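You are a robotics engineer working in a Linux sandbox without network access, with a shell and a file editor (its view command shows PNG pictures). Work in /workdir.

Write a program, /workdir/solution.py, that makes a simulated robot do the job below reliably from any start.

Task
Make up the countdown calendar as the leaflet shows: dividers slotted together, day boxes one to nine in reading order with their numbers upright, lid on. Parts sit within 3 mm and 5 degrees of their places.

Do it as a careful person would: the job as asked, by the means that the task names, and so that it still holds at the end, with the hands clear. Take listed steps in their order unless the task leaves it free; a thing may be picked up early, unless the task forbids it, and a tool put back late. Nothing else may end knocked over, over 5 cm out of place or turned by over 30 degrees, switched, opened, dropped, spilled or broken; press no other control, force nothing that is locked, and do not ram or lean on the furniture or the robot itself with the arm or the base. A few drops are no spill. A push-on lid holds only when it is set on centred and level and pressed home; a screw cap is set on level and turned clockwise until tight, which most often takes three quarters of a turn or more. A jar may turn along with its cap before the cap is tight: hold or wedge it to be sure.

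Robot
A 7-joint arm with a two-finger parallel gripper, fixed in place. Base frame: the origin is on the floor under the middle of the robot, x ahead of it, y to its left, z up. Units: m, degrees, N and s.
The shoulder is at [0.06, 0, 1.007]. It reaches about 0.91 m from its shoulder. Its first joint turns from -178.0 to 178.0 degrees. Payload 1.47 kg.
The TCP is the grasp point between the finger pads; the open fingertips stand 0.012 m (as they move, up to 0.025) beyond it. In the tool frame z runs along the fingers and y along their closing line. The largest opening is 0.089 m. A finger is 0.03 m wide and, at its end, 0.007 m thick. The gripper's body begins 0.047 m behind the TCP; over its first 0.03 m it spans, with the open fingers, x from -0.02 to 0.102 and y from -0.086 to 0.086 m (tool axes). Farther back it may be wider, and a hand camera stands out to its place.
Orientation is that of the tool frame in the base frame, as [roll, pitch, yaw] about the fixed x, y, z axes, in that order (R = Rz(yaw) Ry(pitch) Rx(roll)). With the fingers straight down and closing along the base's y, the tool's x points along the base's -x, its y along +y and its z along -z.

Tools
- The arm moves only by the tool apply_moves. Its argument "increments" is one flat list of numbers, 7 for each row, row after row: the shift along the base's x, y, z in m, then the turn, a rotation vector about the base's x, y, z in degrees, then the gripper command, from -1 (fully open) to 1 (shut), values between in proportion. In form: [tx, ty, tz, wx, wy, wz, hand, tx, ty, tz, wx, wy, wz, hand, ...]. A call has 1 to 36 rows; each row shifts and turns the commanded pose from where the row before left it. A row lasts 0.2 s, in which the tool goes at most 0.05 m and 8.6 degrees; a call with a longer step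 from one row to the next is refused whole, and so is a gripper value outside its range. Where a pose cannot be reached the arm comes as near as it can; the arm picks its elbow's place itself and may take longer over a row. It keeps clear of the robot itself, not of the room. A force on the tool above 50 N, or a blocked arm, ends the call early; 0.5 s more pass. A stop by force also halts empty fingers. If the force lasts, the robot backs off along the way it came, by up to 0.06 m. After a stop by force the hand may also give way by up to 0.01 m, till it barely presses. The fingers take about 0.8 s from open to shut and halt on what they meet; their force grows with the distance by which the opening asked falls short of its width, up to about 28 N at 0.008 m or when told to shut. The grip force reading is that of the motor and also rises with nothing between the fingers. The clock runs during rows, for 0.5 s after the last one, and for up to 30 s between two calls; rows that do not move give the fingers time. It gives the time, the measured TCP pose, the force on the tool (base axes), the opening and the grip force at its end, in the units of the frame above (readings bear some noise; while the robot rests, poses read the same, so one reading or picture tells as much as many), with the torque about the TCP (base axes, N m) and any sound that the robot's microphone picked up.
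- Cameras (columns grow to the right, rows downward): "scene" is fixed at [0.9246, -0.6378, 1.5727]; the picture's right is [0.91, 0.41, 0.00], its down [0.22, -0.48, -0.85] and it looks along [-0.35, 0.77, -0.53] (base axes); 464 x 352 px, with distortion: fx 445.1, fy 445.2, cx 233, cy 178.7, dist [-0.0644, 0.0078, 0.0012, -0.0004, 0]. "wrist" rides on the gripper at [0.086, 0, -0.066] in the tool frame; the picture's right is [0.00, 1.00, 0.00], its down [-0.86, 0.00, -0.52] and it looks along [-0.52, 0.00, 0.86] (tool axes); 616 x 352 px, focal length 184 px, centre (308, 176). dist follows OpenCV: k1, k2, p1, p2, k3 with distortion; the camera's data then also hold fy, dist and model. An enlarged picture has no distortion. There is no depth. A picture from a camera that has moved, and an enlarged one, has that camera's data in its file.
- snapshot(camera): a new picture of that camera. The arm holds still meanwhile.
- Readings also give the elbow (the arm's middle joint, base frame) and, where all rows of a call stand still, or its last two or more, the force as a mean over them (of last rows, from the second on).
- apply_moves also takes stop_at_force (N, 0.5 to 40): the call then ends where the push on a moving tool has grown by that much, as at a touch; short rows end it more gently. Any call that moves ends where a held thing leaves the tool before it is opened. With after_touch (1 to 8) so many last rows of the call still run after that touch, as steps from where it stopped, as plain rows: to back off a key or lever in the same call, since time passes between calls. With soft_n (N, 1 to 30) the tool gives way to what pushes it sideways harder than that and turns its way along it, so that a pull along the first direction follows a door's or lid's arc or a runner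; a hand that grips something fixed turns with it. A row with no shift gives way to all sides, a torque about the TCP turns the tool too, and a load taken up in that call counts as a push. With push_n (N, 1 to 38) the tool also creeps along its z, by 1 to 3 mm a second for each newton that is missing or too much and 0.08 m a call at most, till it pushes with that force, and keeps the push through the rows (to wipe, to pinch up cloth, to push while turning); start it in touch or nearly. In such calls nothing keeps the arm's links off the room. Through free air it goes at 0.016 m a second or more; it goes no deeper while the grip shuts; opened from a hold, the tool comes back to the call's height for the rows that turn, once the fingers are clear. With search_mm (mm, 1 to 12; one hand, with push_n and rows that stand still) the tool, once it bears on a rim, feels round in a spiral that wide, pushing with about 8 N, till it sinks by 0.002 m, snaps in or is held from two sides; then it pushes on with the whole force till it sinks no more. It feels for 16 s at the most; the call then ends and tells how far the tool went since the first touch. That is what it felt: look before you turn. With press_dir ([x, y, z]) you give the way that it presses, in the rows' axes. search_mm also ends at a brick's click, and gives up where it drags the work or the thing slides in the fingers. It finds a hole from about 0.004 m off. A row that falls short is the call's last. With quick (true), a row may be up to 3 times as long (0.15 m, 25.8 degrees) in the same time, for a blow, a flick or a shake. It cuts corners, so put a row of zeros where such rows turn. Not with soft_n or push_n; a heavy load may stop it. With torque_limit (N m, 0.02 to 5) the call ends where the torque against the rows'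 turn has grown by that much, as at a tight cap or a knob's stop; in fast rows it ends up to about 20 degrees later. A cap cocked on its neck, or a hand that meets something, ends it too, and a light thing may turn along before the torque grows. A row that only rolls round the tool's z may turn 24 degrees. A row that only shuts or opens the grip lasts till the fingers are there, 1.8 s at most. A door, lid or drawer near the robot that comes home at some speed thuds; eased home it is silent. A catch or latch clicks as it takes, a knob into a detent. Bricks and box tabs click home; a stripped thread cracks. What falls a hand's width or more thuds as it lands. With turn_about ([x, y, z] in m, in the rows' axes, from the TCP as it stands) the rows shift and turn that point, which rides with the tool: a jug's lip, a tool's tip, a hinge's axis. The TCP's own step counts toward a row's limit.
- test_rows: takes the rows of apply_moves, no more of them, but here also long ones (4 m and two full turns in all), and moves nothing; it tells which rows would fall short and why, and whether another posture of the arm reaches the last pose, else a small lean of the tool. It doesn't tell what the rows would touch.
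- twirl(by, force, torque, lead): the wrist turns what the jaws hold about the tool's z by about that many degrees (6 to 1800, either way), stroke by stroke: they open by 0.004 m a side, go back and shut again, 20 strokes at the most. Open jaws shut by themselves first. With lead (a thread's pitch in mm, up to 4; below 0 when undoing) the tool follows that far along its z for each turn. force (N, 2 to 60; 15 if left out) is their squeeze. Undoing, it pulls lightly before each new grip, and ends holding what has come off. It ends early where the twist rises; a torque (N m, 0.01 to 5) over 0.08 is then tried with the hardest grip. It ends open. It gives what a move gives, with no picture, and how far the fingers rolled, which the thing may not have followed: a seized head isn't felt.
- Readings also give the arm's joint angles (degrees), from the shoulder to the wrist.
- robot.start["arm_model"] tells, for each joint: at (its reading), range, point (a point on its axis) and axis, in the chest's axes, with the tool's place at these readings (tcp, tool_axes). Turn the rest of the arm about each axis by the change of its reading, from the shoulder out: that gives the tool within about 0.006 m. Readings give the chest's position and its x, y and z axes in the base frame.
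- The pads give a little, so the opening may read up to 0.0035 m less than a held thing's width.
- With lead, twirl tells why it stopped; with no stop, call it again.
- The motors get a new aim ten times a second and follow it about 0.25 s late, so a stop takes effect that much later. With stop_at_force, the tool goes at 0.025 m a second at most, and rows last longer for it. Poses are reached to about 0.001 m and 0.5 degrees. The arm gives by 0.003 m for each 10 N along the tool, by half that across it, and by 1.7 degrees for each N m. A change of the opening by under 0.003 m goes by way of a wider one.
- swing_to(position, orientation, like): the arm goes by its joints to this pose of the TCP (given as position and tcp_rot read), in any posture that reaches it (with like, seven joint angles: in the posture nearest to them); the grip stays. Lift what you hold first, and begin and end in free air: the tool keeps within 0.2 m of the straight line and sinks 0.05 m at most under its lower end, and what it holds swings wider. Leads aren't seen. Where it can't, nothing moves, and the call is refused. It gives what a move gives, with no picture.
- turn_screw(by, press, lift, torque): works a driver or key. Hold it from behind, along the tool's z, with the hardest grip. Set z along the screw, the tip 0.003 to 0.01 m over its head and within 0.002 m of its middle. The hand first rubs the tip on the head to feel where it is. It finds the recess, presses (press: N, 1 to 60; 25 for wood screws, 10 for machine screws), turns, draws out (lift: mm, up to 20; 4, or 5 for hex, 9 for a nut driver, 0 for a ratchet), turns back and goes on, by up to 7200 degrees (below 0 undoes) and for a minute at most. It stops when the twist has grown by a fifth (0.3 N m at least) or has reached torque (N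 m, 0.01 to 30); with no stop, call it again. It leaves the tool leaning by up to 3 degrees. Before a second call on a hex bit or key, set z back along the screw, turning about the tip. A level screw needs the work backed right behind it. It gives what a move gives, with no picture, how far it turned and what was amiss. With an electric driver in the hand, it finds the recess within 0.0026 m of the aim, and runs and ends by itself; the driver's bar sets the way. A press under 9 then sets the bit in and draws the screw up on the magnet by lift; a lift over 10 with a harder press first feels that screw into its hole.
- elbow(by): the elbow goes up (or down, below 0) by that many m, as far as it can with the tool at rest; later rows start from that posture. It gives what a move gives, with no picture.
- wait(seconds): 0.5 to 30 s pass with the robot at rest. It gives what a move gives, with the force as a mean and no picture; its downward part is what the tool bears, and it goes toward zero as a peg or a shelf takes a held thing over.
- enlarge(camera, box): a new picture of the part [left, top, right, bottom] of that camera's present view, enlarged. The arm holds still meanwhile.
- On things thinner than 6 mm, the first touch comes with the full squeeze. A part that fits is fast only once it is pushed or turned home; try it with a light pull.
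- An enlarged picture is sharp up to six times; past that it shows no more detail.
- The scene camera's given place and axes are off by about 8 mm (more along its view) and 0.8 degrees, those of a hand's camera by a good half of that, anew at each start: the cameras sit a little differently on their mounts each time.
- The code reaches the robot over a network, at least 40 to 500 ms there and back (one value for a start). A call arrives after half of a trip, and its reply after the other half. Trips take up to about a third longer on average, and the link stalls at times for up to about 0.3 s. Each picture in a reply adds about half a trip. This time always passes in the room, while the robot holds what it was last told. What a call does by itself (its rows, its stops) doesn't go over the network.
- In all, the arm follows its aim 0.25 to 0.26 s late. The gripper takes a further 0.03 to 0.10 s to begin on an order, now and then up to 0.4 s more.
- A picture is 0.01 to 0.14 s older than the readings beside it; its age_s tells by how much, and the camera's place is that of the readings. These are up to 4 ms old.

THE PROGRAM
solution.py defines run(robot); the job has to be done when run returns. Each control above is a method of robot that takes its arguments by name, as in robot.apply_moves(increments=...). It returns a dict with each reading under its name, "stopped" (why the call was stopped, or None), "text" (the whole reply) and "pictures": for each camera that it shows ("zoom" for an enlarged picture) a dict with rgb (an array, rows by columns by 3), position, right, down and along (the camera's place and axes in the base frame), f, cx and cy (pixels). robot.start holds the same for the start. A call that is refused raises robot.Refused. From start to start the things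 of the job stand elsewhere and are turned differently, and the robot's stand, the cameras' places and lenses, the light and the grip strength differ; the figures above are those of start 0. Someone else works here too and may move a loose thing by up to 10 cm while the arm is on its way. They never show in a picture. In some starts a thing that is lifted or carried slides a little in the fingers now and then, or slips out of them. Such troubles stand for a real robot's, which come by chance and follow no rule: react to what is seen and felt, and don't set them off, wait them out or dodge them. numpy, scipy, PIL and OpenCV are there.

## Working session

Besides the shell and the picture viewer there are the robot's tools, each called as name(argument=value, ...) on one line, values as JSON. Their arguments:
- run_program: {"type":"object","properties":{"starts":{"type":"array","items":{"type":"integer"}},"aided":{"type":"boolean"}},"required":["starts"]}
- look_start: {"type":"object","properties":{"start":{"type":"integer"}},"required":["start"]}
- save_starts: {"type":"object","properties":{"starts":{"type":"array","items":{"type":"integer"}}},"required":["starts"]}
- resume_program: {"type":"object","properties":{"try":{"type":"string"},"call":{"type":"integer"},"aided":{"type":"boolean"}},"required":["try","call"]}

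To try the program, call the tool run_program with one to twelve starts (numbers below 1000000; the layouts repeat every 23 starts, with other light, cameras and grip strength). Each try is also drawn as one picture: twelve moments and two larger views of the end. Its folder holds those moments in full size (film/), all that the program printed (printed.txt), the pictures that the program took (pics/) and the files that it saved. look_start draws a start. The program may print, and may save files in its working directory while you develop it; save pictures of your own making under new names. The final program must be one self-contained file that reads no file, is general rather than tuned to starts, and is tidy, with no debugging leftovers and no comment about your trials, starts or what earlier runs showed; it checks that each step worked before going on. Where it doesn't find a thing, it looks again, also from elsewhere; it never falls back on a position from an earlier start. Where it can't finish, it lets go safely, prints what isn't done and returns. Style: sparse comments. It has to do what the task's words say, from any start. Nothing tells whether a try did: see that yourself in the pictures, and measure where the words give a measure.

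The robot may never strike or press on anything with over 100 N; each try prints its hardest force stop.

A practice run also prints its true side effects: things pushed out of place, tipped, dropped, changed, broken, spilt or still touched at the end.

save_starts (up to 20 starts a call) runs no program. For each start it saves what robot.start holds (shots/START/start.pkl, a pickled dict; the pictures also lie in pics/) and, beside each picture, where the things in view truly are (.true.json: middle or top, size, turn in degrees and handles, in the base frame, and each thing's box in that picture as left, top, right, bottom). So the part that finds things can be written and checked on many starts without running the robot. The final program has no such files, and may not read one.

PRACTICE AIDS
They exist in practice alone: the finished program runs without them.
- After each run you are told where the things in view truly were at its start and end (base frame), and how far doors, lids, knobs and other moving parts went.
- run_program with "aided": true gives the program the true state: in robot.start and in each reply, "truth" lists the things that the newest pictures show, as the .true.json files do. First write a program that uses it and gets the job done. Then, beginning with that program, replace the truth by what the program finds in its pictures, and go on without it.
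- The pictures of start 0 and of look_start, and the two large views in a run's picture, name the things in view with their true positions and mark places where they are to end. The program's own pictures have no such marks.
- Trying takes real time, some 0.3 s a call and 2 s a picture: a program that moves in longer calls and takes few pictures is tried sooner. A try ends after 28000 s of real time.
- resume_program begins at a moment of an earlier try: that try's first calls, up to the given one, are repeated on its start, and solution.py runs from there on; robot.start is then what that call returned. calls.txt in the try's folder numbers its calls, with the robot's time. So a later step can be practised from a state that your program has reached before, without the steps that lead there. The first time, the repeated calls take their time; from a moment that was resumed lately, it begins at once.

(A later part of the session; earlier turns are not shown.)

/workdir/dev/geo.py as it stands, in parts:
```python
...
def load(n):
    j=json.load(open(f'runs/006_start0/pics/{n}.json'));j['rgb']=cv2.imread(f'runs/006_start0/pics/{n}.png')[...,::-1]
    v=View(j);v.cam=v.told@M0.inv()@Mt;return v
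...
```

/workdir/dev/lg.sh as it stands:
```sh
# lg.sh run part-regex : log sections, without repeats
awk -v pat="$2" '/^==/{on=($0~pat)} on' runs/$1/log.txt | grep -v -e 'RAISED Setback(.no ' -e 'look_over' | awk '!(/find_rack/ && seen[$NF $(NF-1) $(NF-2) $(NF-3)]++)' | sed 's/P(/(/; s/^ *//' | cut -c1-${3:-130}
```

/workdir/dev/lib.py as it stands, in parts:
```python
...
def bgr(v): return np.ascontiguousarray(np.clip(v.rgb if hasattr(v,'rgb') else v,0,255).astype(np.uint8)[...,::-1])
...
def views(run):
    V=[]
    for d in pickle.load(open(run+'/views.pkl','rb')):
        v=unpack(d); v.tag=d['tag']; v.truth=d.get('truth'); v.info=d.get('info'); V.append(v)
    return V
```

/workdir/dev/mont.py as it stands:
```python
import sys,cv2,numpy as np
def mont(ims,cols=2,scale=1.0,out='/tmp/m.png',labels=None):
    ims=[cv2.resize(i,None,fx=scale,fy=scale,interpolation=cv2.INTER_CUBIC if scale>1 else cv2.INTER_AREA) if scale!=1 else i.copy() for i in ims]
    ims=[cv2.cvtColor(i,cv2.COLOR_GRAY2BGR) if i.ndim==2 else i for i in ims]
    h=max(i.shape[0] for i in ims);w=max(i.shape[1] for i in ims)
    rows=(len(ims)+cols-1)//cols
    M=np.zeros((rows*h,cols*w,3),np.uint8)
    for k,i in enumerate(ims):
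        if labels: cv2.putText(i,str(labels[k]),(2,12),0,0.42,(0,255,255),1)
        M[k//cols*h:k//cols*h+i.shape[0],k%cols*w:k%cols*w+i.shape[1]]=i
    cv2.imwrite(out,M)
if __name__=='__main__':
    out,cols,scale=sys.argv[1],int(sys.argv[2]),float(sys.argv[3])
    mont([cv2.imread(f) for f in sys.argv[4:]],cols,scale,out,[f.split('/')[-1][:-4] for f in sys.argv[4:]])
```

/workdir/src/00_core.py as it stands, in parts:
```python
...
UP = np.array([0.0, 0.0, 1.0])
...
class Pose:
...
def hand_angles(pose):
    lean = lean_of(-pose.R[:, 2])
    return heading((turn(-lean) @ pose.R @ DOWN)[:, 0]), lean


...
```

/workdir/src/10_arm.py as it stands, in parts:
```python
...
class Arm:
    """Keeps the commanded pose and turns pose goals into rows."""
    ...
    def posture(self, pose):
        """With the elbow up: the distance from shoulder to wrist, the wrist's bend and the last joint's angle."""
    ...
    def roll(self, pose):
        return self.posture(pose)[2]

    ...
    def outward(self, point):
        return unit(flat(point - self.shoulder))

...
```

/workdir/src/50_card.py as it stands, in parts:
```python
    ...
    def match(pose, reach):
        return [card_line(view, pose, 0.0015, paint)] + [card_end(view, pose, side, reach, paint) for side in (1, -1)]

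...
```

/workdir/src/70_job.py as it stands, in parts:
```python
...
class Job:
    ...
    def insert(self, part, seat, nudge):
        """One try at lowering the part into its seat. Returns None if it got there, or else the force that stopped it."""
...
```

View /tmp/m.png

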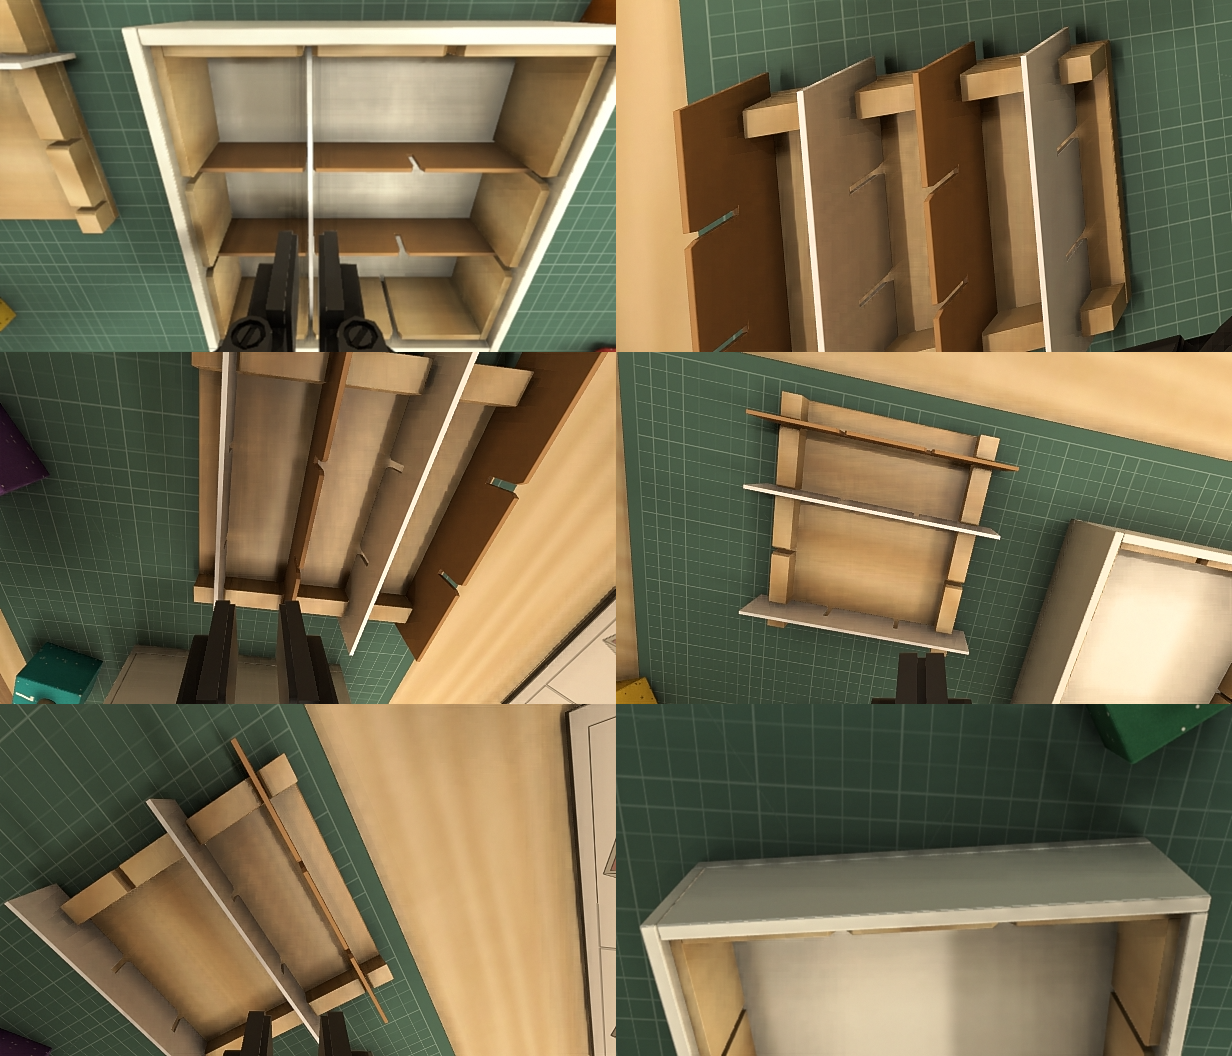

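```bash
cd /workdir && sh dev/lg.sh 015_start5 brown | grep -n -e choose -e '!!' -e '~~' | head; cat > /tmp/a.py <<'E'
import sys,time; sys.path.insert(0,'/workdir/dev')
exec(open('/workdir/dev/lib.py').read())
V=views('runs/015_start5')
class R: pass
r=R(); r.start=pickle.load(open(f'/workdir/shots/5/start.pkl','rb')); a=Arm(r)
for i in (10,11,13,21,22,23,24): 
    v=V[i]; print(i,v.tag,v.tool.p*1e3,hand_angles(v.tool),np.array(a.posture(v.tool)),v.info['call'])
E
python3 /tmp/a.py; grep -h -e '!!' -e '~~' runs/015_*/log.txt | sed 's/[0-9][0-9.]*/N/g' | sort | uniq -c | sort -rn | cut -c1-220
```

```text
4:choose_grasp (0.0 0.0 11.5 y0.0 t0.0)
41:choose_grasp (0.0 0.0 11.5 y0.0 t0.0)
45:choose_grasp (0.0 0.0 11.5 y0.0 t0.0)
49:choose_grasp (0.0 0.0 11.5 y0.0 t0.0)
53:choose_grasp (0.0 0.0 11.5 y0.0 t0.0)
57:choose_grasp (0.0 0.0 11.5 y0.0 t0.0)
63:choose_grasp (0.0 0.0 11.5 y0.0 t0.0)
67:choose_grasp (0.0 0.0 11.5 y0.0 t0.0)
10 pick/locate/find_rack [ 261.9  190.7 1008.6] (np.float64(133.0925400206367), array([-32.04, -12.43,   0.  ])) [  0.37  93.39 115.86] 22
11 pick/confirm [339.5 412.5 843.7] (np.float64(-39.009340967411696), array([-0.57,  1.62,  0.  ])) [  0.44  47.21 -86.42] 28
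13 sight/in_hand [478.8 296.2 868. ] (np.float64(134.7435204238908), array([-0.12,  0.01,  0.  ])) [ 0.45 49.88 80.63] 44
21 pick/locate/find_rack [354.8 424.7 934.6] (np.float64(-124.02011956084095), array([ 9.96, -6.83,  0.  ])) [ 0.42 42.25 -0.85] 150
22 pick/confirm [374.2 471.6 869.2] (np.float64(-74.750970871505), array([ 4.03, -2.43,  0.  ])) [  0.48  46.8  -49.19] 156
23 pick/locate/find_rack [345.3 403.  971.1] (np.float64(-89.77588599566387), array([13.38, -9.57,  0.  ])) [  0.39  41.22 -35.41] 171
24 pick/confirm [379.5 472.4 868.1] (np.float64(-73.36867791098538), array([ 4.08, -2.19,  0.  ])) [  0.49  47.12 -51.29] 177
      2    !! N stopped in row N: the held thing left the tool; the commanded pose is now the measured one open N
```

```bash
cd /workdir && cat > solution.py <<'E'
def run(robot):
    s=robot.start
    print(s['text'][:900])
    print([list(r) for r in s['arm_model']['range']] if 'arm_model' in s else None)
E
sed -n 20,30p runs/015_start5/calls.txt
```

```text
20 39.3 s enlarge
21 44.2 s apply_moves
22 44.3 s enlarge
23 49.8 s apply_moves
24 51.1 s apply_moves
25 52.1 s apply_moves
26 55.5 s apply_moves
27 57.2 s apply_moves
28 57.2 s enlarge
29 59.0 s apply_moves
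30 59.9 s apply_moves
```

resume_program(try="015_start5", call=24)

```text
start 5: the program ran to its end; ended at 51 s after 0 calls; force stops 0; side effects: none; picture: runs/016_start5/film.png
truly, at the start (base frame, m): calendar case middle [0.463, 0.279, 0.779], turned -45.0 degrees; divider middle [0.329, 0.449, 0.771], turned -45.0 degrees; divider middle [0.385, 0.506, 0.771], turned -45.0 degrees; divider middle [0.301, 0.421, 0.771], turned -45.0 degrees; divider middle [0.357, 0.477, 0.771], turned -45.0 degrees; day box middle [0.542, -0.011, 0.77], turned -28.0 degrees; day box middle [0.423, 0.641, 0.762], turned 46.0 degrees; day box middle [0.613, 0.23, 0.77], turned 21.0 degrees; day box middle [0.086, 0.464, 0.769], turned -18.0 degrees; day box middle [0.626, -0.086, 0.77], turned -14.0 degrees; day box middle [0.489, 0.097, 0.77], turned 160.0 degrees; day box middle [0.33, 0.213, 0.77], turned -67.0 degrees; day box middle [0.376, 0.133, 0.77], turned -121.0 degrees; day box middle [0.204, 0.335, 0.77], turned 70.0 degrees; calendar lid middle [0.742, 0.139, 0.76], turned 34.0 degrees
truly, at the end (base frame, m): calendar case middle [0.463, 0.279, 0.779], turned -45.0 degrees; divider middle [0.329, 0.449, 0.771], turned -45.0 degrees; divider middle [0.385, 0.506, 0.771], turned -45.0 degrees; divider middle [0.301, 0.421, 0.771], turned -45.0 degrees; divider middle [0.357, 0.477, 0.771], turned -45.0 degrees; day box middle [0.542, -0.011, 0.77], turned -28.0 degrees; day box middle [0.423, 0.641, 0.762], turned 46.0 degrees; day box middle [0.613, 0.23, 0.77], turned 21.0 degrees; day box middle [0.086, 0.464, 0.769], turned -18.0 degrees; day box middle [0.626, -0.086, 0.77], turned -14.0 degrees; day box middle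 [0.489, 0.097, 0.77], turned 160.0 degrees; day box middle [0.33, 0.213, 0.77], turned -67.0 degrees; day box middle [0.376, 0.133, 0.77], turned -121.0 degrees; day box middle [0.204, 0.335, 0.77], turned 70.0 degrees; calendar lid middle [0.742, 0.139, 0.76], turned 34.0 degrees; project board middle [0.449, 0.265, 0.744], turned -45.0 degrees
clock: 51.0
position: [0.2578, 0.1141, 0.9147]
tcp_rot: [-177.9, -27.0, -125.6]
contact_force: [0.2, -0.6, 0.4]
ft_torque: [0.01, 0.02, -0.01]
opening: 0.0158
gripper_force: 0.1
joint angles: [135.7, -94.7, -62.2, 138.2, -50.0, 131.8, -126.9]
elbow: [0.3014, -0.1731, 1.0093]
joints allow a turn about the tool's z of: [360.0, -60.0]
chest position: [-0.0, 0.0001, 1.0071]
chest axes: [[1.0, 0.0, 0.0], [0.0, 1.0, 0.0], [0.0, 0.0, 1.0]]
[[-175.0, 175.0], [-116.0, 118.0], [-175.0, 175.0], [-3.0, 181.0], [-175.0, 175.0], [-95.0, 178.0], [-175.0, 175.0]]
```

```bash
cd /workdir && cat > solution.py <<'E'
def run(robot):
    s=robot.start
    print(s['text'][:700]); print('stopped',s['stopped'])
    r=robot.elbow(by=0.3)
    print(r['text'][:700])
E
```

```text
(no output)
```

resume_program(try="015_start5", call=23)

```text
start 5: the program ran to its end; ended at 51 s after 1 calls; force stops 0; side effects: none; picture: runs/017_start5/film.png
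truly, at the start (base frame, m): calendar case middle [0.463, 0.279, 0.779], turned -45.0 degrees; divider middle [0.329, 0.449, 0.771], turned -45.0 degrees; divider middle [0.385, 0.506, 0.771], turned -45.0 degrees; divider middle [0.301, 0.421, 0.771], turned -45.0 degrees; divider middle [0.357, 0.477, 0.771], turned -45.0 degrees; day box middle [0.542, -0.011, 0.77], turned -28.0 degrees; day box middle [0.423, 0.641, 0.762], turned 46.0 degrees; day box middle [0.613, 0.23, 0.77], turned 21.0 degrees; day box middle [0.086, 0.464, 0.769], turned -18.0 degrees; day box middle [0.626, -0.086, 0.77], turned -14.0 degrees; day box middle [0.489, 0.097, 0.77], turned 160.0 degrees; day box middle [0.33, 0.213, 0.77], turned -67.0 degrees; day box middle [0.376, 0.133, 0.77], turned -121.0 degrees; day box middle [0.204, 0.335, 0.77], turned 70.0 degrees; calendar lid middle [0.742, 0.139, 0.76], turned 34.0 degrees
truly, at the end (base frame, m): calendar case middle [0.463, 0.279, 0.779], turned -45.0 degrees; divider middle [0.329, 0.449, 0.771], turned -45.0 degrees; divider middle [0.385, 0.506, 0.771], turned -45.0 degrees; divider middle [0.301, 0.421, 0.771], turned -45.0 degrees; divider middle [0.357, 0.477, 0.771], turned -45.0 degrees; day box middle [0.542, -0.011, 0.77], turned -28.0 degrees; day box middle [0.423, 0.641, 0.762], turned 46.0 degrees; day box middle [0.613, 0.23, 0.77], turned 21.0 degrees; day box middle [0.086, 0.464, 0.769], turned -18.0 degrees; day box middle [0.626, -0.086, 0.77], turned -14.0 degrees; day box middle [0.489, 0.097, 0.77], turned 160.0 degrees; day box middle [0.33, 0.213, 0.77], turned -67.0 degrees; day box middle [0.376, 0.133, 0.77], turned -121.0 degrees; day box middle [0.204, 0.335, 0.77], turned 70.0 degrees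; calendar lid middle [0.742, 0.139, 0.76], turned 34.0 degrees; project board middle [0.449, 0.265, 0.744], turned -45.0 degrees
clock: 49.7
position: [0.2576, 0.1137, 0.9305]
tcp_rot: [-177.9, -27.0, -125.7]
contact_force: [0.2, -0.6, 0.4]
ft_torque: [0.01, 0.02, -0.01]
opening: 0.0158
gripper_force: 0.1
joint angles: [136.0, -92.7, -60.3, 136.7, -47.5, 132.0, -126.9]
elbow: [0.3014, -0.1721, 1.0213]
joints allow a turn about the tool's z of: [360.0, -70.0]
chest position: [-0.0, 0.0001, 1.0071]
chest axes: [[1.0, 0.0, 0.0], [0.0, 1.0, 0.0], [0.0, 0.0, 1.0]]
stopped None
clock: 51.4
position: [0.2586, 0.1136, 0.9303]
tcp_rot: [-177.9, -27.1, -125.7]
contact_force: [0.2, 0.8, 0.1]
ft_torque: [-0.01, 0.01, -0.01]
opening: 0.0158
gripper_force: 0.1
joint angles: [87.8, -32.9, -43.4, 143.8, -23.7, 90.8, -174.2]
elbow: [0.0934, -0.129, 1.2714]
out of reach, approached as far as the arm can: row 1
chest position: [-0.0, 0.0001, 1.0071]
chest axes: [[1.0, 0.0, 0.0], [0.0, 1.0, 0.0], [0.0, 0.0, 1.0]]
```

```bash
cd /workdir && cat > /tmp/a.py <<'E'
import sys,time; sys.path.insert(0,'/workdir/dev')
exec(open('/workdir/dev/lib.py').read())
V=views('runs/015_start5')
class R: pass
r=R(); r.start=pickle.load(open(f'/workdir/shots/5/start.pkl','rb')); a=Arm(r)
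for i in (8,9,10): 
    v=V[i]; print(i,v.tag,v.tool.p*1e3,hand_angles(v.tool),np.array(a.posture(v.tool)),v.info['call'])
# distribution of stretch/bend/lean for all the pictures
S=[]
for run in sorted(glob.glob('runs/015_*')):
    D=pickle.load(open(run+'/views.pkl','rb'))
    for i,d in enumerate(D):
        t=Pose(*d['tool']); p=a.posture(t); rad=np.linalg.norm((t.p-a.shoulder)[:2]); l=hand_angles(t)[1]; o=a.outward(t.p)
        if p[0]<.36 or p[1]>95: S.append((run[14:],i,d['tag'][-18:],*np.round([p[0],p[1],p[2],rad,l@o,l@np.cross(UP,o)],2)))
for s in S[:40]: print(*s)
E
python3 /tmp/a.py
```

```text
8 calibrate [ 283.7  224.5 1013.1] (np.float64(121.76335011679814), array([-32.3 ,  -6.85,   0.  ])) [  0.42  94.79 122.81] 18
9 find_label [ 274.1  150.  1010.7] (np.float64(129.62104650514962), array([-31.17, -11.62,   0.  ])) [  0.35  92.21 113.51] 20
10 pick/locate/find_rack [ 261.9  190.7 1008.6] (np.float64(133.0925400206367), array([-32.04, -12.43,   0.  ])) [  0.37  93.39 115.86] 22
0 52 pick/locate 0.34 45.26 35.01 0.4 -0.18 0.16
0 53 pick/confirm 0.33 33.16 -21.9 0.42 4.64 -6.34
0 77 pick/locate 0.34 44.56 96.48 0.4 0.36 -0.19
0 78 pick/confirm 0.3 33.98 25.11 0.39 7.52 -6.0
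1 49 pick/confirm 0.36 31.85 0.37 0.46 -6.99 -8.44
1 58 pick/locate 0.35 47.29 -0.86 0.41 -0.07 0.15
1 68 pick/locate 0.32 46.37 0.54 0.37 -0.24 -0.08
1 69 pick/confirm 0.36 42.06 -7.84 0.42 -0.1 0.33
11 1 alibrate/look_over 0.34 35.21 10.35 0.45 -2.72 -24.83
11 43 ut_aside/look_over 0.33 34.48 12.01 0.45 -3.06 -24.82
11 55 pick/locate 0.3 46.62 -66.57 0.35 -0.17 0.28
11 56 pick/confirm 0.29 36.7 3.43 0.37 8.02 -3.8
11 60 ut_aside/look_over 0.33 34.89 12.06 0.45 -2.96 -24.81
11 62 pick/locate 0.32 45.72 0.38 0.37 0.03 -0.11
11 63 pick/confirm 0.36 42.12 13.96 0.42 0.07 0.24
11 64 sight 0.36 47.02 -72.96 0.41 -0.34 -0.21
11 65 sight/in_hand 0.36 47.03 -72.97 0.41 -0.34 -0.21
11 66 seated 0.36 44.66 -70.16 0.41 -2.18 0.44
11 84 pick/locate 0.34 45.88 33.19 0.39 -0.07 -0.15
11 85 pick/locate 0.35 46.12 34.09 0.41 -0.1 -0.14
11 110 k/locate/look_over 0.33 34.38 12.13 0.45 -2.99 -24.99
11 118 k/locate/look_over 0.33 34.41 12.82 0.45 -3.4 -24.78
16 0 alibrate/look_over 0.35 42.21 -48.83 0.44 12.57 -21.54
16 1 alibrate/look_over 0.29 38.43 13.82 0.39 -3.55 -24.68
16 35 pick/locate 0.34 46.95 -65.92 0.39 -0.06 -0.08
16 36 pick/confirm 0.36 42.15 44.99 0.42 -0.14 0.33
16 50 pick/locate 0.3 47.38 98.06 0.35 0.01 0.2
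16 51 pick/confirm 0.3 46.06 -138.82 0.34 5.06 4.15
16 55 pick/locate 0.3 46.94 -97.71 0.35 -0.24 0.16
16 56 pick/confirm 0.3 45.83 140.48 0.34 -4.4 4.15
16 62 ut_aside/look_over 0.35 41.41 -45.47 0.45 11.9 -22.08
16 63 ut_aside/look_over 0.29 38.16 17.1 0.4 -4.21 -24.72
16 65 pick/locate 0.3 46.8 -2.04 0.35 -0.14 0.04
16 66 pick/confirm 0.33 41.37 17.2 0.4 -0.46 0.27
16 85 k/locate/look_over 0.34 40.97 -45.76 0.44 11.87 -22.36
16 86 k/locate/look_over 0.29 38.4 18.41 0.4 -4.72 -24.87
17 0 alibrate/look_over 0.29 38.74 19.45 0.39 -4.96 -24.71
17 1 alibrate/look_over 0.34 41.2 -45.64 0.44 11.81 -22.26
17 42 ut_aside/look_over 0.31 39.57 21.94 0.41 -5.76 -24.19
17 43 ut_aside/look_over 0.34 41.06 -41.84 0.44 10.65 -22.46
```

```bash
cd /workdir && cat > /tmp/a.py <<'E'
import sys,time; sys.path.insert(0,'/workdir/dev')
exec(open('/workdir/dev/lib.py').read())
V=views('runs/015_start5')
class R: pass
r=R(); r.start=pickle.load(open(f'/workdir/shots/5/start.pkl','rb')); a=Arm(r)
print(r.start['joint angles'],r.start['position'])
for i in range(0,9): 
    v=V[i]; print(i,v.tag,v.tool.p*1e3,hand_angles(v.tool),np.array(a.posture(v.tool)),v.info['call'])
E
python3 /tmp/a.py | sed 's/np.float64//'; head -4 runs/015_start5/log.txt; grep -h calibrate runs/015_*/log.txt | cut -c1-120
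```

```text
[63.1, -52.4, -46.9, 126.3, -35.5, 94.3, -153.0] [0.3874, -0.0581, 1.0559]
0 calibrate/look_over [ 437.4  -40.1 1041.5] ((59.25371412280775), array([ 4.54, -4.42,  0.  ])) [  0.4   71.12 110.07] 2
1 calibrate/look_over [ 236.1  153.8 1041.7] ((59.18610269658364), array([ 4.75, -4.55,  0.  ])) [  0.3   81.43 161.27] 4
2 calibrate/look_over [  33.6  348.3 1042.1] ((59.1398506550883), array([ 4.77, -4.61,  0.  ])) [   0.38   72.1  -140.05] 6
3 calibrate [ 249.1  178.3 1040.5] ((47.5698236158412), array([-10.23,  15.23,   0.  ])) [  0.39  96.55 173.42] 8
4 calibrate [ 309.1  187.3 1020.5] ((-12.37791630370097), array([15.68, 32.81, -0.  ])) [   0.41   96.64 -153.23] 10
5 calibrate [286.9 220.1 980.1] ((-92.40320521517883), array([17.59, -5.06,  0.  ])) [  0.26  54.   -56.03] 12
6 calibrate [263.7 208.8 970.1] ((-12.415517639328671), array([ 8.  , 16.59, -0.  ])) [   0.33   75.8  -139.53] 14
7 calibrate [ 279.5  230.5 1019.8] ((107.7778669582906), array([-36.49,  -2.93,   0.  ])) [  0.44 100.85 135.7 ] 16
8 calibrate [ 283.7  224.5 1013.1] ((121.76335011679814), array([-32.3 ,  -6.85,   0.  ])) [  0.42  94.79 122.81] 18
  look_over V2
 calibrate P(463.2 278.9 809.6 y-45.0 t0.0) mount [79.2 -0.2 -53.6] white [72.7 -171.2] board P(448.9 252.7 747.6 y-42.0 t0.0) cpu14
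  label 0.863
 find_label P(463.2 278.9 809.6 y-45.0 t0.0)
 calibrate P(427.8 456.0 809.9 y-45.0 t0.0) mount [88.4 3.3 -76.4] white [15.0 -122.3] board P(412.7 440.8 747.9 y-46.0 
 calibrate P(392.5 491.5 809.7 y-44.9 t0.0) mount [87.3 3.9 -65.7] white [51.6 -181.8] board P(379.8 480.7 747.7 y-44.0 
 calibrate P(331.3 396.7 809.5 y36.1 t0.0) mount [85.8 -3.0 -70.0] white [98.2 -179.9] board P(375.4 407.3 747.5 y-44.0 
 calibrate P(364.0 466.0 809.9 y-38.5 t0.0) mount [86.5 3.2 -60.0] white [65.7 -183.7] board P(374.1 474.9 747.9 y-44.0 
 calibrate P(389.8 429.1 809.6 y26.6 t0.0) mount [86.5 0.0 -65.7] white [7.5 -80.2] board P(343.8 374.1 747.6 y-46.0 t0.
 calibrate P(533.7 208.6 809.8 y-45.0 t0.0) mount [81.6 0.1 -64.6] white [123.6 -244.3] board P(520.4 200.6 747.8 y-44.0
 calibrate P(353.3 566.5 809.4 y-39.1 t0.0) mount [80.3 -1.2 -57.9] white [18.8 -64.7] board P(311.9 479.7 747.4 y-44.0 
 calibrate P(379.7 391.1 809.8 y-40.7 t0.0) mount [88.2 0.1 -63.3] white [61.5 -151.5] board P(412.8 440.9 747.8 y-46.0 
 calibrate P(564.0 115.2 809.5 y-83.1 t0.0) mount [79.9 -3.7 -65.7] white [95.1 -204.6] board P(500.0 119.9 747.5 y-90.0
 calibrate P(439.3 401.7 809.8 y-43.9 t0.0) mount [83.3 -4.5 -59.5] white [83.7 -172.1] board P(420.9 385.2 747.8 y-44.0
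 calibrate P(463.2 278.9 809.6 y-45.0 t0.0) mount [79.2 -0.2 -53.6] white [72.7 -171.2] board P(448.9 252.7 747.6 y-42.0
 calibrate P(286.0 456.0 809.7 y-45.0 t0.0) mount [84.1 0.7 -63.7] white [68.3 -142.0] board P(273.0 439.5 747.7 y-44.0 
```

```bash
cd /workdir && cat > /tmp/a.py <<'E'
import sys,time; sys.path.insert(0,'/workdir/dev')
exec(open('/workdir/dev/lib.py').read())
class R: pass
for s in range(32):
    r=R(); r.start=pickle.load(open(f'/workdir/shots/{s}/start.pkl','rb')); a=Arm(r)
    print(s,np.round(r.start['joint angles']).astype(int),np.round(a.pose.p,2),round(a.roll(a.pose)),end=' | ' if s%2==0 else '\n')
E
python3 /tmp/a.py; for s in 0 1 8 18 22; do sh dev/lg.sh 015_start$s lid | grep -v -e caught_side -e 'insert CAUGHT' | awk '!seen[$0]++' | head -22; done
```

```text
0 [  58  -29   -1  138    0   71 -122] [0.24 0.28 1.  ] -122 | 1 [  73  -32  -42  125  -21   80 -140] [0.4  0.12 1.04] -160
2 [  49    0    1  107    0   73 -130] [0.37 0.36 1.03] -130 | 3 [  59  -29    0  130    0   79 -122] [0.23 0.28 1.05] -122
4 [-48 -12  22 107   4  84 153] [ 0.45 -0.17  1.1 ] 156 | 5 [  63  -52  -47  126  -36   94 -153] [ 0.39 -0.06  1.06] 170
6 [ 82 -23   0 116   0  87 -98] [0.11 0.35 1.11] -98 | 7 [  28    1    5  108    0   71 -148] [0.47 0.26 1.01] -148
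8 [104   2   1  98   0  81 -75] [-0.06  0.47  1.07] -75 | 9 [  52  -12    1  117    0   75 -127] [0.31 0.33 1.04] -127
10 [  69  -37  -36  125  -21   87 -140] [0.38 0.11 1.07] -161 | 11 [  70  -10    0  108    0   82 -110] [0.2  0.4  1.09] -110
12 [ 86  -1   0  98   0  83 -93] [0.09 0.47 1.09] -93 | 13 [  52  -12  -19  106   -4   85 -146] [0.42 0.21 1.1 ] -150
14 [  69  -10    0  118    0   72 -111] [0.21 0.4  1.02] -111 | 15 [-42 -14  11 115   3  79 148] [ 0.42 -0.2   1.07] 151
16 [  85  -42  -50  117  -31   92 -138] [0.42 0.08 1.08] -167 | 17 [  67  -16    1  113    0   84 -112] [0.21 0.36 1.09] -112
18 [ 92 -24   0 134   0  70 -87] [0.04 0.35 1.01] -87 | 19 [ 87  -4   0 113   0  70 -93] [0.08 0.46 1.01] -93
20 [ 91 -12   0 124   0  69 -89] [0.05 0.41 1.  ] -89 | 21 [  62   -9    1  107    0   82 -116] [0.25 0.39 1.09] -116
22 [  43    2    2  105    0   73 -136] [0.41 0.34 1.02] -136 | 23 [  27   -2    0  107    0   76 -153] [0.48 0.21 1.04] -153
24 [  65  -16  -31  116   -8   78 -143] [0.41 0.2  1.06] -150 | 25 [  51  -22    1  127    0   75 -129] [0.29 0.29 1.04] -128
26 [ 92  -6   1 114   0  73 -87] [0.03 0.45 1.03] -87 | 27 [  97  -21  -59  106  -18   86 -139] [0.45 0.18 1.09] -155
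28 [  64  -28  -29  126  -13   80 -139] [0.38 0.17 1.05] -152 | 29 [ 82   0   1 101   0  79 -98] [0.12 0.48 1.06] -98
30 [  68    3    0   94    0   84 -112] [0.24 0.46 1.09] -112 | 31 [  61    3    1   96    0   81 -118] [0.29 0.43 1.07] -118
== lid call 644 view 97 t 1.05e+03
locate (468.3 486.3 745.9 y47.5 t8.9) ERR [-273.8 191.1 -6.7] yaw -32.5 tilt 8.9/0 sup 0.41 V100 cpu9
choose_grasp RAISED Setback('the lid cannot be reached where it lies')
locate (470.5 488.6 748.6 y45.1 t0.7) ERR [-271.5 194.5 -3.9] yaw -34.9 tilt 0.7/0 sup 0.62 V105 cpu10
locate (468.2 486.3 746.3 y47.2 t9.2) ERR [-274.0 191.1 -6.3] yaw -32.8 tilt 9.2/0 sup 0.44 V110 cpu10
locate (468.0 486.0 747.4 y46.8 t8.3) ERR [-274.3 190.9 -5.2] yaw -33.2 tilt 8.3/0 sup 0.43 V115 cpu10
locate (470.1 488.3 749.5 y45.2 t0.7) ERR [-271.9 194.2 -3.0] yaw -34.8 tilt 0.7/0 sup 0.61 V120 cpu10
locate (469.7 488.7 747.6 y45.1 t2.2) ERR [-272.5 194.5 -4.9] yaw -34.9 tilt 2.2/0 sup 0.61 V125 cpu10
XX FAILED lid
END calls 703 views 126 cpu 139
== lid call 499 view 83 t 750
locate (632.2 364.3 753.9 y44.3 t0.7) ERR [0.1 -0.8 1.4] yaw 0.3 tilt 0.7/0 sup 0.84 V86 cpu9
choose_grasp (0.0 0.0 28.8 y135.0 t0.0)
confirm (632.6 364.8 753.2 y44.3 t0.3) ERR [0.7 -0.2 0.7] yaw 0.3 tilt 0.3/0 sup 0.93 0.82 V87
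pick (0.5 -0.5 28.8 y135.3 t0.3) open 22.7 cpu10
in_hand change [-0.9 0.6 2.7] [1.1 -0.6 -0.4] ERR [0.9 -0.5 -2.1] yaw 0.6 tilt 1.2/0 sup 0.88 0.80 V88
lower bears: part (-0.3 -0.6 0.5 y-179.9 t0.5) F [0.6 0.1 2.1]
insert in nudge [0.0 0.0 0.0] off seat (0.3 0.6 1.5 y0.1 t0.5)
seated False ERR [-1.2 0.8 -54.8] yaw 0.5 tilt 0.0/0 sup 0.80 V88
locate (393.6 501.2 811.5 y45.5 t0.9) ERR [0.7 7.1 -0.0] yaw 0.5 tilt 0.9/2 sup 0.76 V89
choose_grasp (0.0 0.0 28.8 y-135.0 t0.0)
confirm (393.7 501.3 811.4 y45.5 t0.9) ERR [0.8 7.2 -0.1] yaw 0.5 tilt 0.9/2 sup 0.70 0.67 V90
pick (-0.2 -0.2 28.3 y-135.2 t0.2) open 22.7
in_hand change [-1.6 1.5 3.0] [0.2 -0.4 0.0] ERR [1.2 5.8 -3.3] yaw 0.4 tilt 0.3/1 sup 0.83 0.72 V91
lower bears: part (-0.7 0.1 1.8 y90.1 t0.3) F [1.2 0.0 1.8]
lower bears: part (0.1 0.6 1.9 y90.0 t0.0) F [-0.2 0.1 1.3]
lower bears: part (-0.4 0.9 1.8 y90.0 t0.0) F [-0.1 -0.4 2.1]
in_hand change [-1.8 1.5 -0.7] [0.2 0.2 -0.0] ERR [2.9 4.5 -2.8] yaw 0.4 tilt 0.3/0 sup 0.89 0.77 V92
lower bears: part (0.6 0.1 2.4 y90.0 t0.2) F [0.0 -0.3 1.7]
lower bears: part (1.2 -0.2 2.5 y90.0 t0.0) F [-0.1 0.9 2.1]
lower bears: part (1.4 1.6 2.7 y90.1 t0.1) F [-0.3 -0.3 1.8]
in_hand change [-1.2 -0.4 1.0] [-0.1 -0.5 0.2] ERR [3.0 3.4 -3.9] yaw 0.3 tilt 0.5/0 sup 0.89 0.75 V93
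== lid call 666 view 102 t 975
locate (586.6 304.6 752.0 y39.0 t1.7) ERR [0.8 -0.3 -0.5] yaw -0.0 tilt 1.7/0 sup 0.78 V105 cpu9
choose_grasp (0.0 0.0 28.8 y135.0 t0.0)
confirm (586.8 304.9 751.5 y39.0 t2.0) ERR [1.0 0.0 -1.0] yaw 0.0 tilt 2.0/0 sup 0.75 0.71 V106
pick (-0.4 0.4 28.8 y135.4 t0.4) open 22.9 cpu10
in_hand change [-0.2 -0.4 0.3] [0.4 2.4 0.0] ERR [-0.2 0.0 -2.1] yaw -0.7 tilt 2.6/2 sup 0.74 0.82 V107
lower bears: part (-0.3 -1.2 1.3 y179.9 t0.3) F [0.5 0.0 2.0]
insert in nudge [0.0 0.0 0.0] off seat (0.3 1.2 2.3 y-0.1 t0.3)
seated False ERR [0.5 1.3 -56.8] yaw -0.6 tilt 0.0/2 sup 0.82 V107
locate (286.1 447.3 812.2 y45.3 t1.9) ERR [1.2 -7.5 0.7] yaw 0.3 tilt 1.9/2 sup 0.76 V108
choose_grasp (0.0 0.0 28.8 y-135.0 t0.0)
confirm (284.5 445.5 810.1 y45.4 t0.4) ERR [-0.5 -9.5 -1.4] yaw 0.4 tilt 0.4/2 sup 0.50 0.52 V109
pick (0.2 0.2 29.4 y-134.9 t0.1) open 22.9
in_hand change [-1.1 0.2 5.7] [0.6 -1.8 -0.1] ERR [0.5 -10.4 -7.8] yaw 0.5 tilt 2.1/2 sup 0.89 0.51 V110
lower bears: part (0.1 -0.5 -2.6 y90.2 t0.1) F [-0.2 -0.5 2.4]
insert in nudge [0.0 0.0 0.0] off seat (-0.5 -0.1 -1.6 y0.2 t0.1)
seated False ERR [0.3 -8.6 -58.8] yaw 0.5 tilt 0.0/2 sup 0.51 V110
locate (284.4 465.2 808.4 y45.3 t0.5) ERR [0.4 -1.7 -6.1] yaw -0.7 tilt 0.5/0 sup 0.88 V111
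confirm (283.1 465.6 812.0 y45.6 t1.7) ERR [-0.7 -1.6 -2.5] yaw -0.4 tilt 1.7/0 sup 0.79 0.60 V112
pick (-0.0 -0.0 29.7 y-135.0 t0.0) open 23.1
in_hand change [2.3 0.3 -1.4] [-2.5 -0.6 0.2] ERR [-0.4 0.8 -2.2] yaw -0.5 tilt 2.4/2 sup 0.75 0.86 V113
lower bears: part (0.1 0.6 -0.6 y90.1 t0.4) F [-0.9 0.9 2.4]
== lid call 762 view 106 t 1.15e+03
locate (639.2 302.3 758.3 y6.6 t0.2) ERR [6.2 -6.7 5.8] yaw -0.4 tilt 0.2/0 sup 0.90 V109 cpu9
choose_grasp (0.0 0.0 28.8 y-135.0 t0.0)
confirm None  sup 0.25 0.54 V110
pick RAISED Setback('the lid is no longer where it was seen')
locate (632.8 309.2 753.8 y6.8 t0.4) ERR [-0.2 0.3 1.3] yaw -0.2 tilt 0.4/0 sup 0.88 V111
confirm (633.4 309.7 752.9 y6.7 t0.9) ERR [0.5 0.8 0.4] yaw -0.3 tilt 0.9/0 sup 0.89 0.71 V112
pick (0.4 0.4 28.4 y-135.3 t0.2) open 22.8
in_hand change [0.2 -0.2 0.7] [-0.5 0.4 0.0] ERR [-0.0 0.8 -0.6] yaw 0.1 tilt 0.4/1 sup 0.68 0.88 V113
lower bears: part (-0.3 1.2 -1.0 y89.9 t0.3) F [-0.1 0.1 1.6]
insert in nudge [0.0 0.0 0.0] off seat (1.2 0.3 0.0 y-0.1 t0.3)
seated True ERR [0.1 -0.9 -56.2] yaw 0.6 tilt 0.0/1 sup 0.88 V113
END calls 825 views 114 cpu 91.2
== lid call 625 view 97 t 1e+03
locate (759.0 217.0 753.7 y9.8 t0.4) ERR [-0.1 0.0 1.2] yaw -0.2 tilt 0.4/0 sup 0.84 V100 cpu10
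choose_grasp (-0.8 -0.8 30.3 y-135.0 t6.0)
confirm (759.0 217.4 753.5 y9.9 t0.1) ERR [0.0 0.4 1.0] yaw -0.1 tilt 0.1/0 sup 0.80 0.74 V101
pick (-0.7 -0.7 30.1 y-134.9 t5.8) open 22.7 cpu10
in_hand change [-0.5 -0.4 1.7] [0.7 0.4 0.0] ERR [0.1 0.4 -1.3] yaw -0.3 tilt 0.3/0 sup 0.91 0.74 V102
in_hand change [-1.0 2.4 2.4] [0.2 -1.7 0.3] ERR [2.2 0.2 -3.9] yaw 0.1 tilt 1.8/1 sup 0.86 0.65 V103
lower bears: part (0.7 0.8 2.0 y89.8 t0.3) F [-0.2 0.1 1.1]
lower bears: part (1.4 1.3 -1.0 y90.0 t0.2) F [2.1 1.3 2.0]
insert in nudge [0.8 0.8 0.0] off seat (1.3 -1.4 0.0 y-0.0 t0.2)
seated False ERR [-0.3 -0.6 -56.8] yaw 0.5 tilt 0.0/1 sup 0.65 V103
locate (433.3 403.2 812.4 y46.5 t2.2) ERR [-6.5 -1.0 0.9] yaw -0.5 tilt 2.2/2 sup 0.69 V104
choose_grasp (0.0 0.0 28.8 y135.0 t0.0)
confirm (434.0 403.9 816.7 y46.2 t3.3) ERR [-6.3 0.2 5.1] yaw -0.8 tilt 3.3/2 sup 0.80 0.44 V105
pick (-0.2 0.2 28.5 y134.7 t0.0) open 23.2
in_hand change [-2.2 0.6 -1.0] [-0.7 1.7 0.0] ERR [1.3 -8.8 6.4] yaw 0.1 tilt 1.9/5 sup 0.94 0.58 V106
in_hand change [-1.4 0.5 -2.9] [0.8 0.5 -0.0] ERR [-9.5 -1.7 8.4] yaw -0.6 tilt 0.8/7 sup 0.90 0.49 V107
in_hand change [0.0 0.5 1.8] [-1.6 0.8 0.0] ERR [1.7 -10.5 7.9] yaw 0.2 tilt 2.0/7 sup 0.93 0.62 V108
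in_hand change [-1.0 -1.9 0.4] [0.2 0.5 -0.4] ERR [-11.9 -0.3 7.0] yaw -0.4 tilt 0.5/9 sup 0.89 0.49 V109
lower bears: part (-0.8 -0.3 12.0 y89.9 t0.0) F [-0.1 0.1 2.3]
lower bears: part (-0.9 -0.1 11.8 y89.8 t0.2) F [-0.1 0.5 2.4]
lower bears: part (-0.3 -0.1 11.9 y89.8 t0.0) F [-0.3 0.3 2.5]
```

```bash
cd /workdir && cat > /tmp/a.py <<'E'
import sys,time; sys.path.insert(0,'/workdir/dev')
exec(open('/workdir/dev/lib.py').read())
V=views('runs/015_start1')
ims=[bgr(V[i]) for i in (86,87,88,89,90)]
V=views('runs/015_start8'); ims+=[bgr(V[107])]
mont(ims,2)
E
python3 /tmp/a.py
```

```text
(no output)
```

View /tmp/m.png

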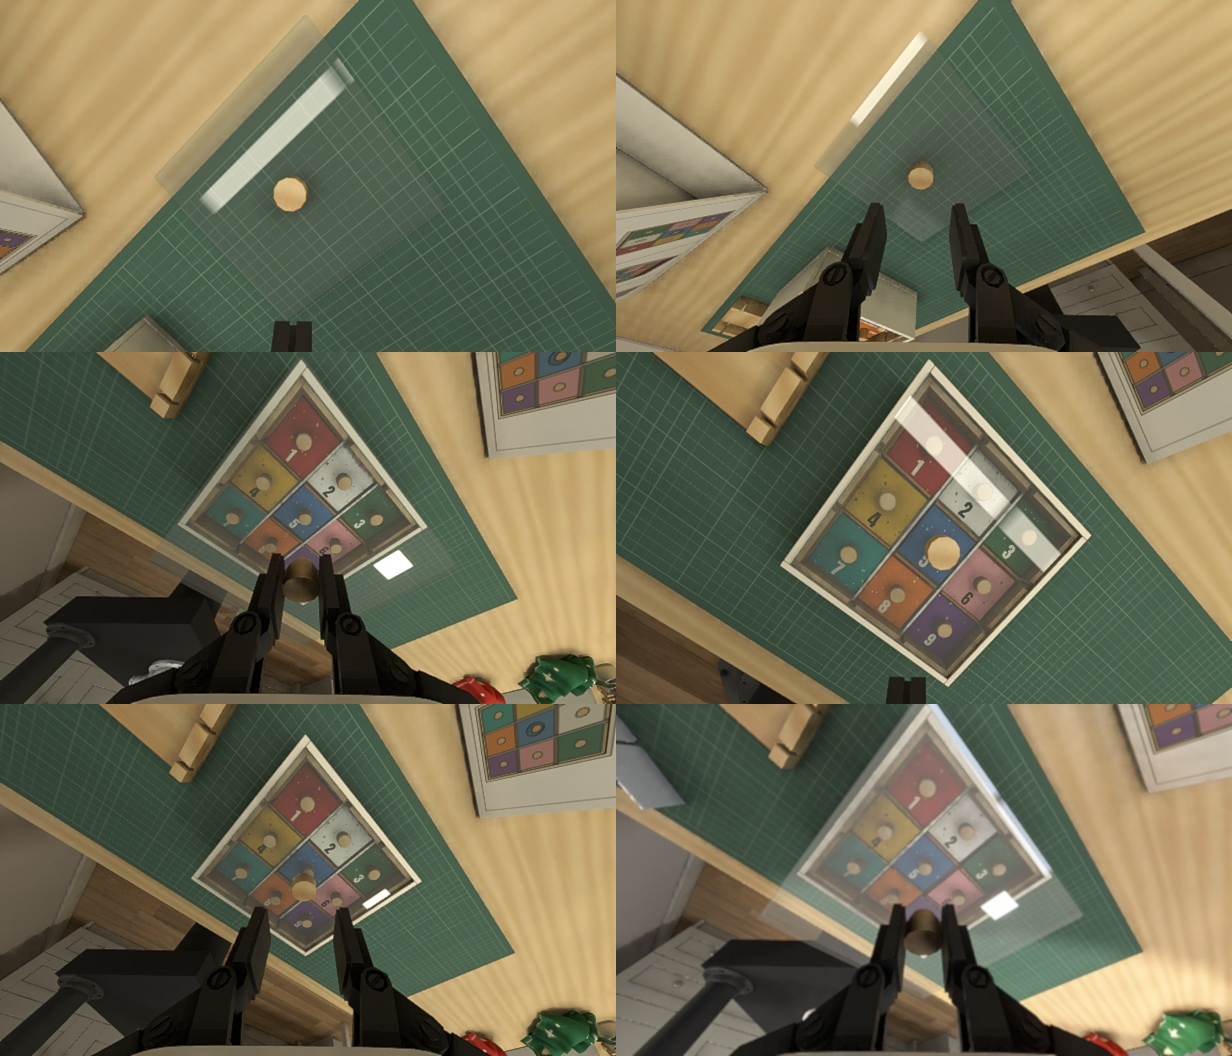

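```bash
cd /workdir && cat > dev/stats.py <<'E'
import sys,re,glob,numpy as np
np.set_printoptions(precision=2,suppress=True)
pat=sys.argv[1]; kind=sys.argv[2]
E={}; n=c=0; first=0
for f in sorted(glob.glob(f'/workdir/runs/{pat}/log.txt')):
    part=None
    for l in open(f):
        l=l.strip()
        if l.startswith('=='): part=l[3:l.index(' call')]; fresh=True
        if not part or kind not in part: continue
        w=l.split()[0]; tag=f.split('/')[-2][4:]+' '+part[-9:]
        m=re.search(r'ERR \[(\S+) (\S+) (\S+)\] yaw (\S+) tilt (\S+)/(\S+) sup (\S+)',l)
        if m:
            v=np.array([float(x) for x in m.groups()]); e=np.r_[v[:4],v[4]-v[5]]
            if np.abs(e[:2]).max()>1.7 or abs(e[2])>2.2 or abs(e[3])>1.6 or abs(e[4])>2.5: print(tag,l[:140])
            else: E.setdefault(w,[]).append(e)
        m=re.match(r'in_hand change \[(\S+) (\S+) (\S+)\] \[(\S+) (\S+) (\S+)\]',l)
        if m and (abs(float(m[3]))>2 or abs(float(m[5]))>2.5 or abs(float(m[1]))>2): print(tag,'SLIDE',l[:110])
        if w=='insert':
            n+=1; c+='CAUGHT' in l
            if 'CAUGHT' in l and fresh: print(tag,l[7:100])
            fresh=False
        if 'None' in l and w in('in_hand','confirm') or 'RAISED' in l or 'seated False' in l or w in('!!','~~'): print(tag,l[:120])
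print('inserts',n,'caught',c)
for k,v in E.items(): print(k,len(v),'mean',np.mean(v,0),'sd',np.std(v,0))
E
python3 dev/stats.py '015_*' box | awk '!seen[$0]++'
```

```text
start0 day box 1 seated True ERR [-1.9 0.4 -0.3] yaw -0.0 tilt 0.0/0 sup 0.84 V56
start0 day box 2 seated True ERR [1.8 0.1 0.1] yaw -0.4 tilt 0.0/0 sup 0.79 V61
start1 day box 1 seated True ERR [0.2 2.3 -0.1] yaw 0.1 tilt 0.0/0 sup 0.76 V37
start1 day box 2 seated True ERR [-1.1 -1.8 -0.2] yaw 0.1 tilt 0.0/0 sup 0.82 V42
start1 day box 9 locate P(406.3 302.1 777.5 y-179.7 t1.0) ERR [0.3 -1.1 -2.3] yaw 0.3 tilt 1.0/0 sup 0.86 V78
start11 day box 1 SLIDE in_hand change [-0.7 0.1 2.1] [0.1 1.1 5.0] ERR [0.7 -0.4 -1.8] yaw 0.6 tilt 1.4/0 sup 0.78 0.79 V58
start11 day box 1 seated True ERR [2.3 0.7 -0.3] yaw 0.8 tilt 0.0/0 sup 0.31 V66
start11 day box 5 !! 505 stopped in row 7: the held thing left the tool; the commanded pose is now the measured one open 0.0001
start11 day box 5 sight RAISED Setback('the day box 5 slipped out of the fingers')
start11 day box 8 locate P(593.8 96.0 778.1 y173.6 t2.6) ERR [-0.2 -0.4 -1.6] yaw -0.4 tilt 2.6/0 sup 0.78 V100
start11 day box 9 pick RAISED Setback('the grasp of the day box 9 failed')
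start12 day box 1 seated True ERR [4.0 2.5 -0.1] yaw 1.5 tilt 0.0/0 sup 0.36 V67
start12 day box 3 seated True ERR [0.4 2.3 -0.1] yaw -0.5 tilt 0.0/0 sup 0.74 V77
start12 day box 4 locate P(183.0 478.6 779.8 y-163.5 t2.7) ERR [0.4 -0.7 0.0] yaw 0.5 tilt 2.7/0 sup 0.92 V78
start12 day box 4 SLIDE in_hand change [0.1 -0.0 -0.0] [0.1 2.7 -0.0] ERR [0.0 -0.9 -0.6] yaw -0.2 tilt 2.7/2 sup 0.86 0.84 V81
start12 day box 5 SLIDE in_hand change [-0.8 0.2 2.1] [0.1 1.2 -5.9] ERR [0.1 -0.0 -0.6] yaw 0.2 tilt 1.5/1 sup 0.92 0.89 V86
start12 day box 6 confirm P(478.5 638.6 776.7 y-117.6 t11.8) ERR [-0.8 -0.8 0.1] yaw 0.4 tilt 11.8/9 sup 0.81 0.68 V89
start16 day box 1 seated True ERR [1.6 2.0 -0.1] yaw -0.2 tilt 0.0/0 sup 0.83 V39
start16 day box 3 seated True ERR [2.0 -3.2 0.3] yaw -0.9 tilt 0.0/0 sup 0.33 V49
start16 day box 6 locate P(570.8 396.1 774.3 y-34.9 t10.1) ERR [-0.4 -0.1 -2.4] yaw 0.1 tilt 10.1/12 sup 0.53 V60
start16 day box 8 CAUGHT nudge [0.0 0.0 0.0] off seat P(0.4 -0.7 34.0 y0.1 t0.1)
start17 day box 5 CAUGHT nudge [0.0 0.0 0.0] off seat P(-0.3 -0.9 34.8 y-0.1 t0.4)
start17 day box 6 SLIDE in_hand change [0.1 -0.2 0.8] [-0.0 3.3 0.2] ERR [-0.3 -0.3 -0.1] yaw 0.0 tilt 3.3/3 sup 0.81 0.89 V82
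start17 day box 9 seated True ERR [-0.7 -2.6 -0.1] yaw -0.7 tilt 0.0/0 sup 0.88 V98
start18 day box 2 seated True ERR [-0.1 -1.8 -0.2] yaw -0.6 tilt 0.0/0 sup 0.93 V57
start18 day box 6 CAUGHT nudge [0.0 0.0 0.0] off seat P(0.5 0.4 34.7 y0.2 t0.2)
start18 day box 6 SLIDE in_hand change [0.3 -0.1 1.0] [0.3 3.6 -2.9] ERR [-0.5 0.2 -0.4] yaw 0.4 tilt 3.4/3 sup 0.91 0.85 V78
start18 day box 8 CAUGHT nudge [0.0 0.0 0.0] off seat P(76.5 -31.7 54.7 y21.6 t0.7)
start19 day box 1 seated True ERR [-0.3 -2.1 0.1] yaw 0.4 tilt 0.0/0 sup 0.88 V57
start22 day box 2 seated True ERR [-0.7 -2.0 0.1] yaw 0.1 tilt 0.0/0 sup 0.79 V61
start22 day box 6 locate P(467.7 553.7 777.3 y-123.4 t5.3) ERR [0.2 -1.0 -2.5] yaw 0.6 tilt 5.3/0 sup 0.66 V77
start5 day box 2 locate RAISED Setback('day box 2 was not found')
start5 day box 3 locate P(613.5 229.9 777.9 y21.6 t3.9) ERR [1.2 -0.1 -1.9] yaw 0.6 tilt 3.9/0 sup 0.84 V135
start5 day box 3 seated True ERR [-1.1 -1.8 0.0] yaw -0.5 tilt 0.0/0 sup 0.79 V139
start8 day box 7 seated True ERR [-2.4 -0.1 -0.0] yaw 0.3 tilt 0.0/0 sup 0.71 V86
inserts 121 caught 14
locate 110 mean [-0.03 -0.03  0.01  0.05  0.34] sd [0.38 0.37 0.75 0.39 0.55]
confirm 115 mean [-0.01 -0.    0.16  0.06  0.38] sd [0.35 0.32 0.41 0.4  0.47]
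in_hand 112 mean [ 0.04  0.02 -0.48  0.09  0.4 ] sd [0.37 0.42 0.5  0.38 0.7 ]
seated 92 mean [-0.14 -0.12 -0.13  0.15  0.  ] sd [0.87 0.75 0.24 0.45 0.01]
```

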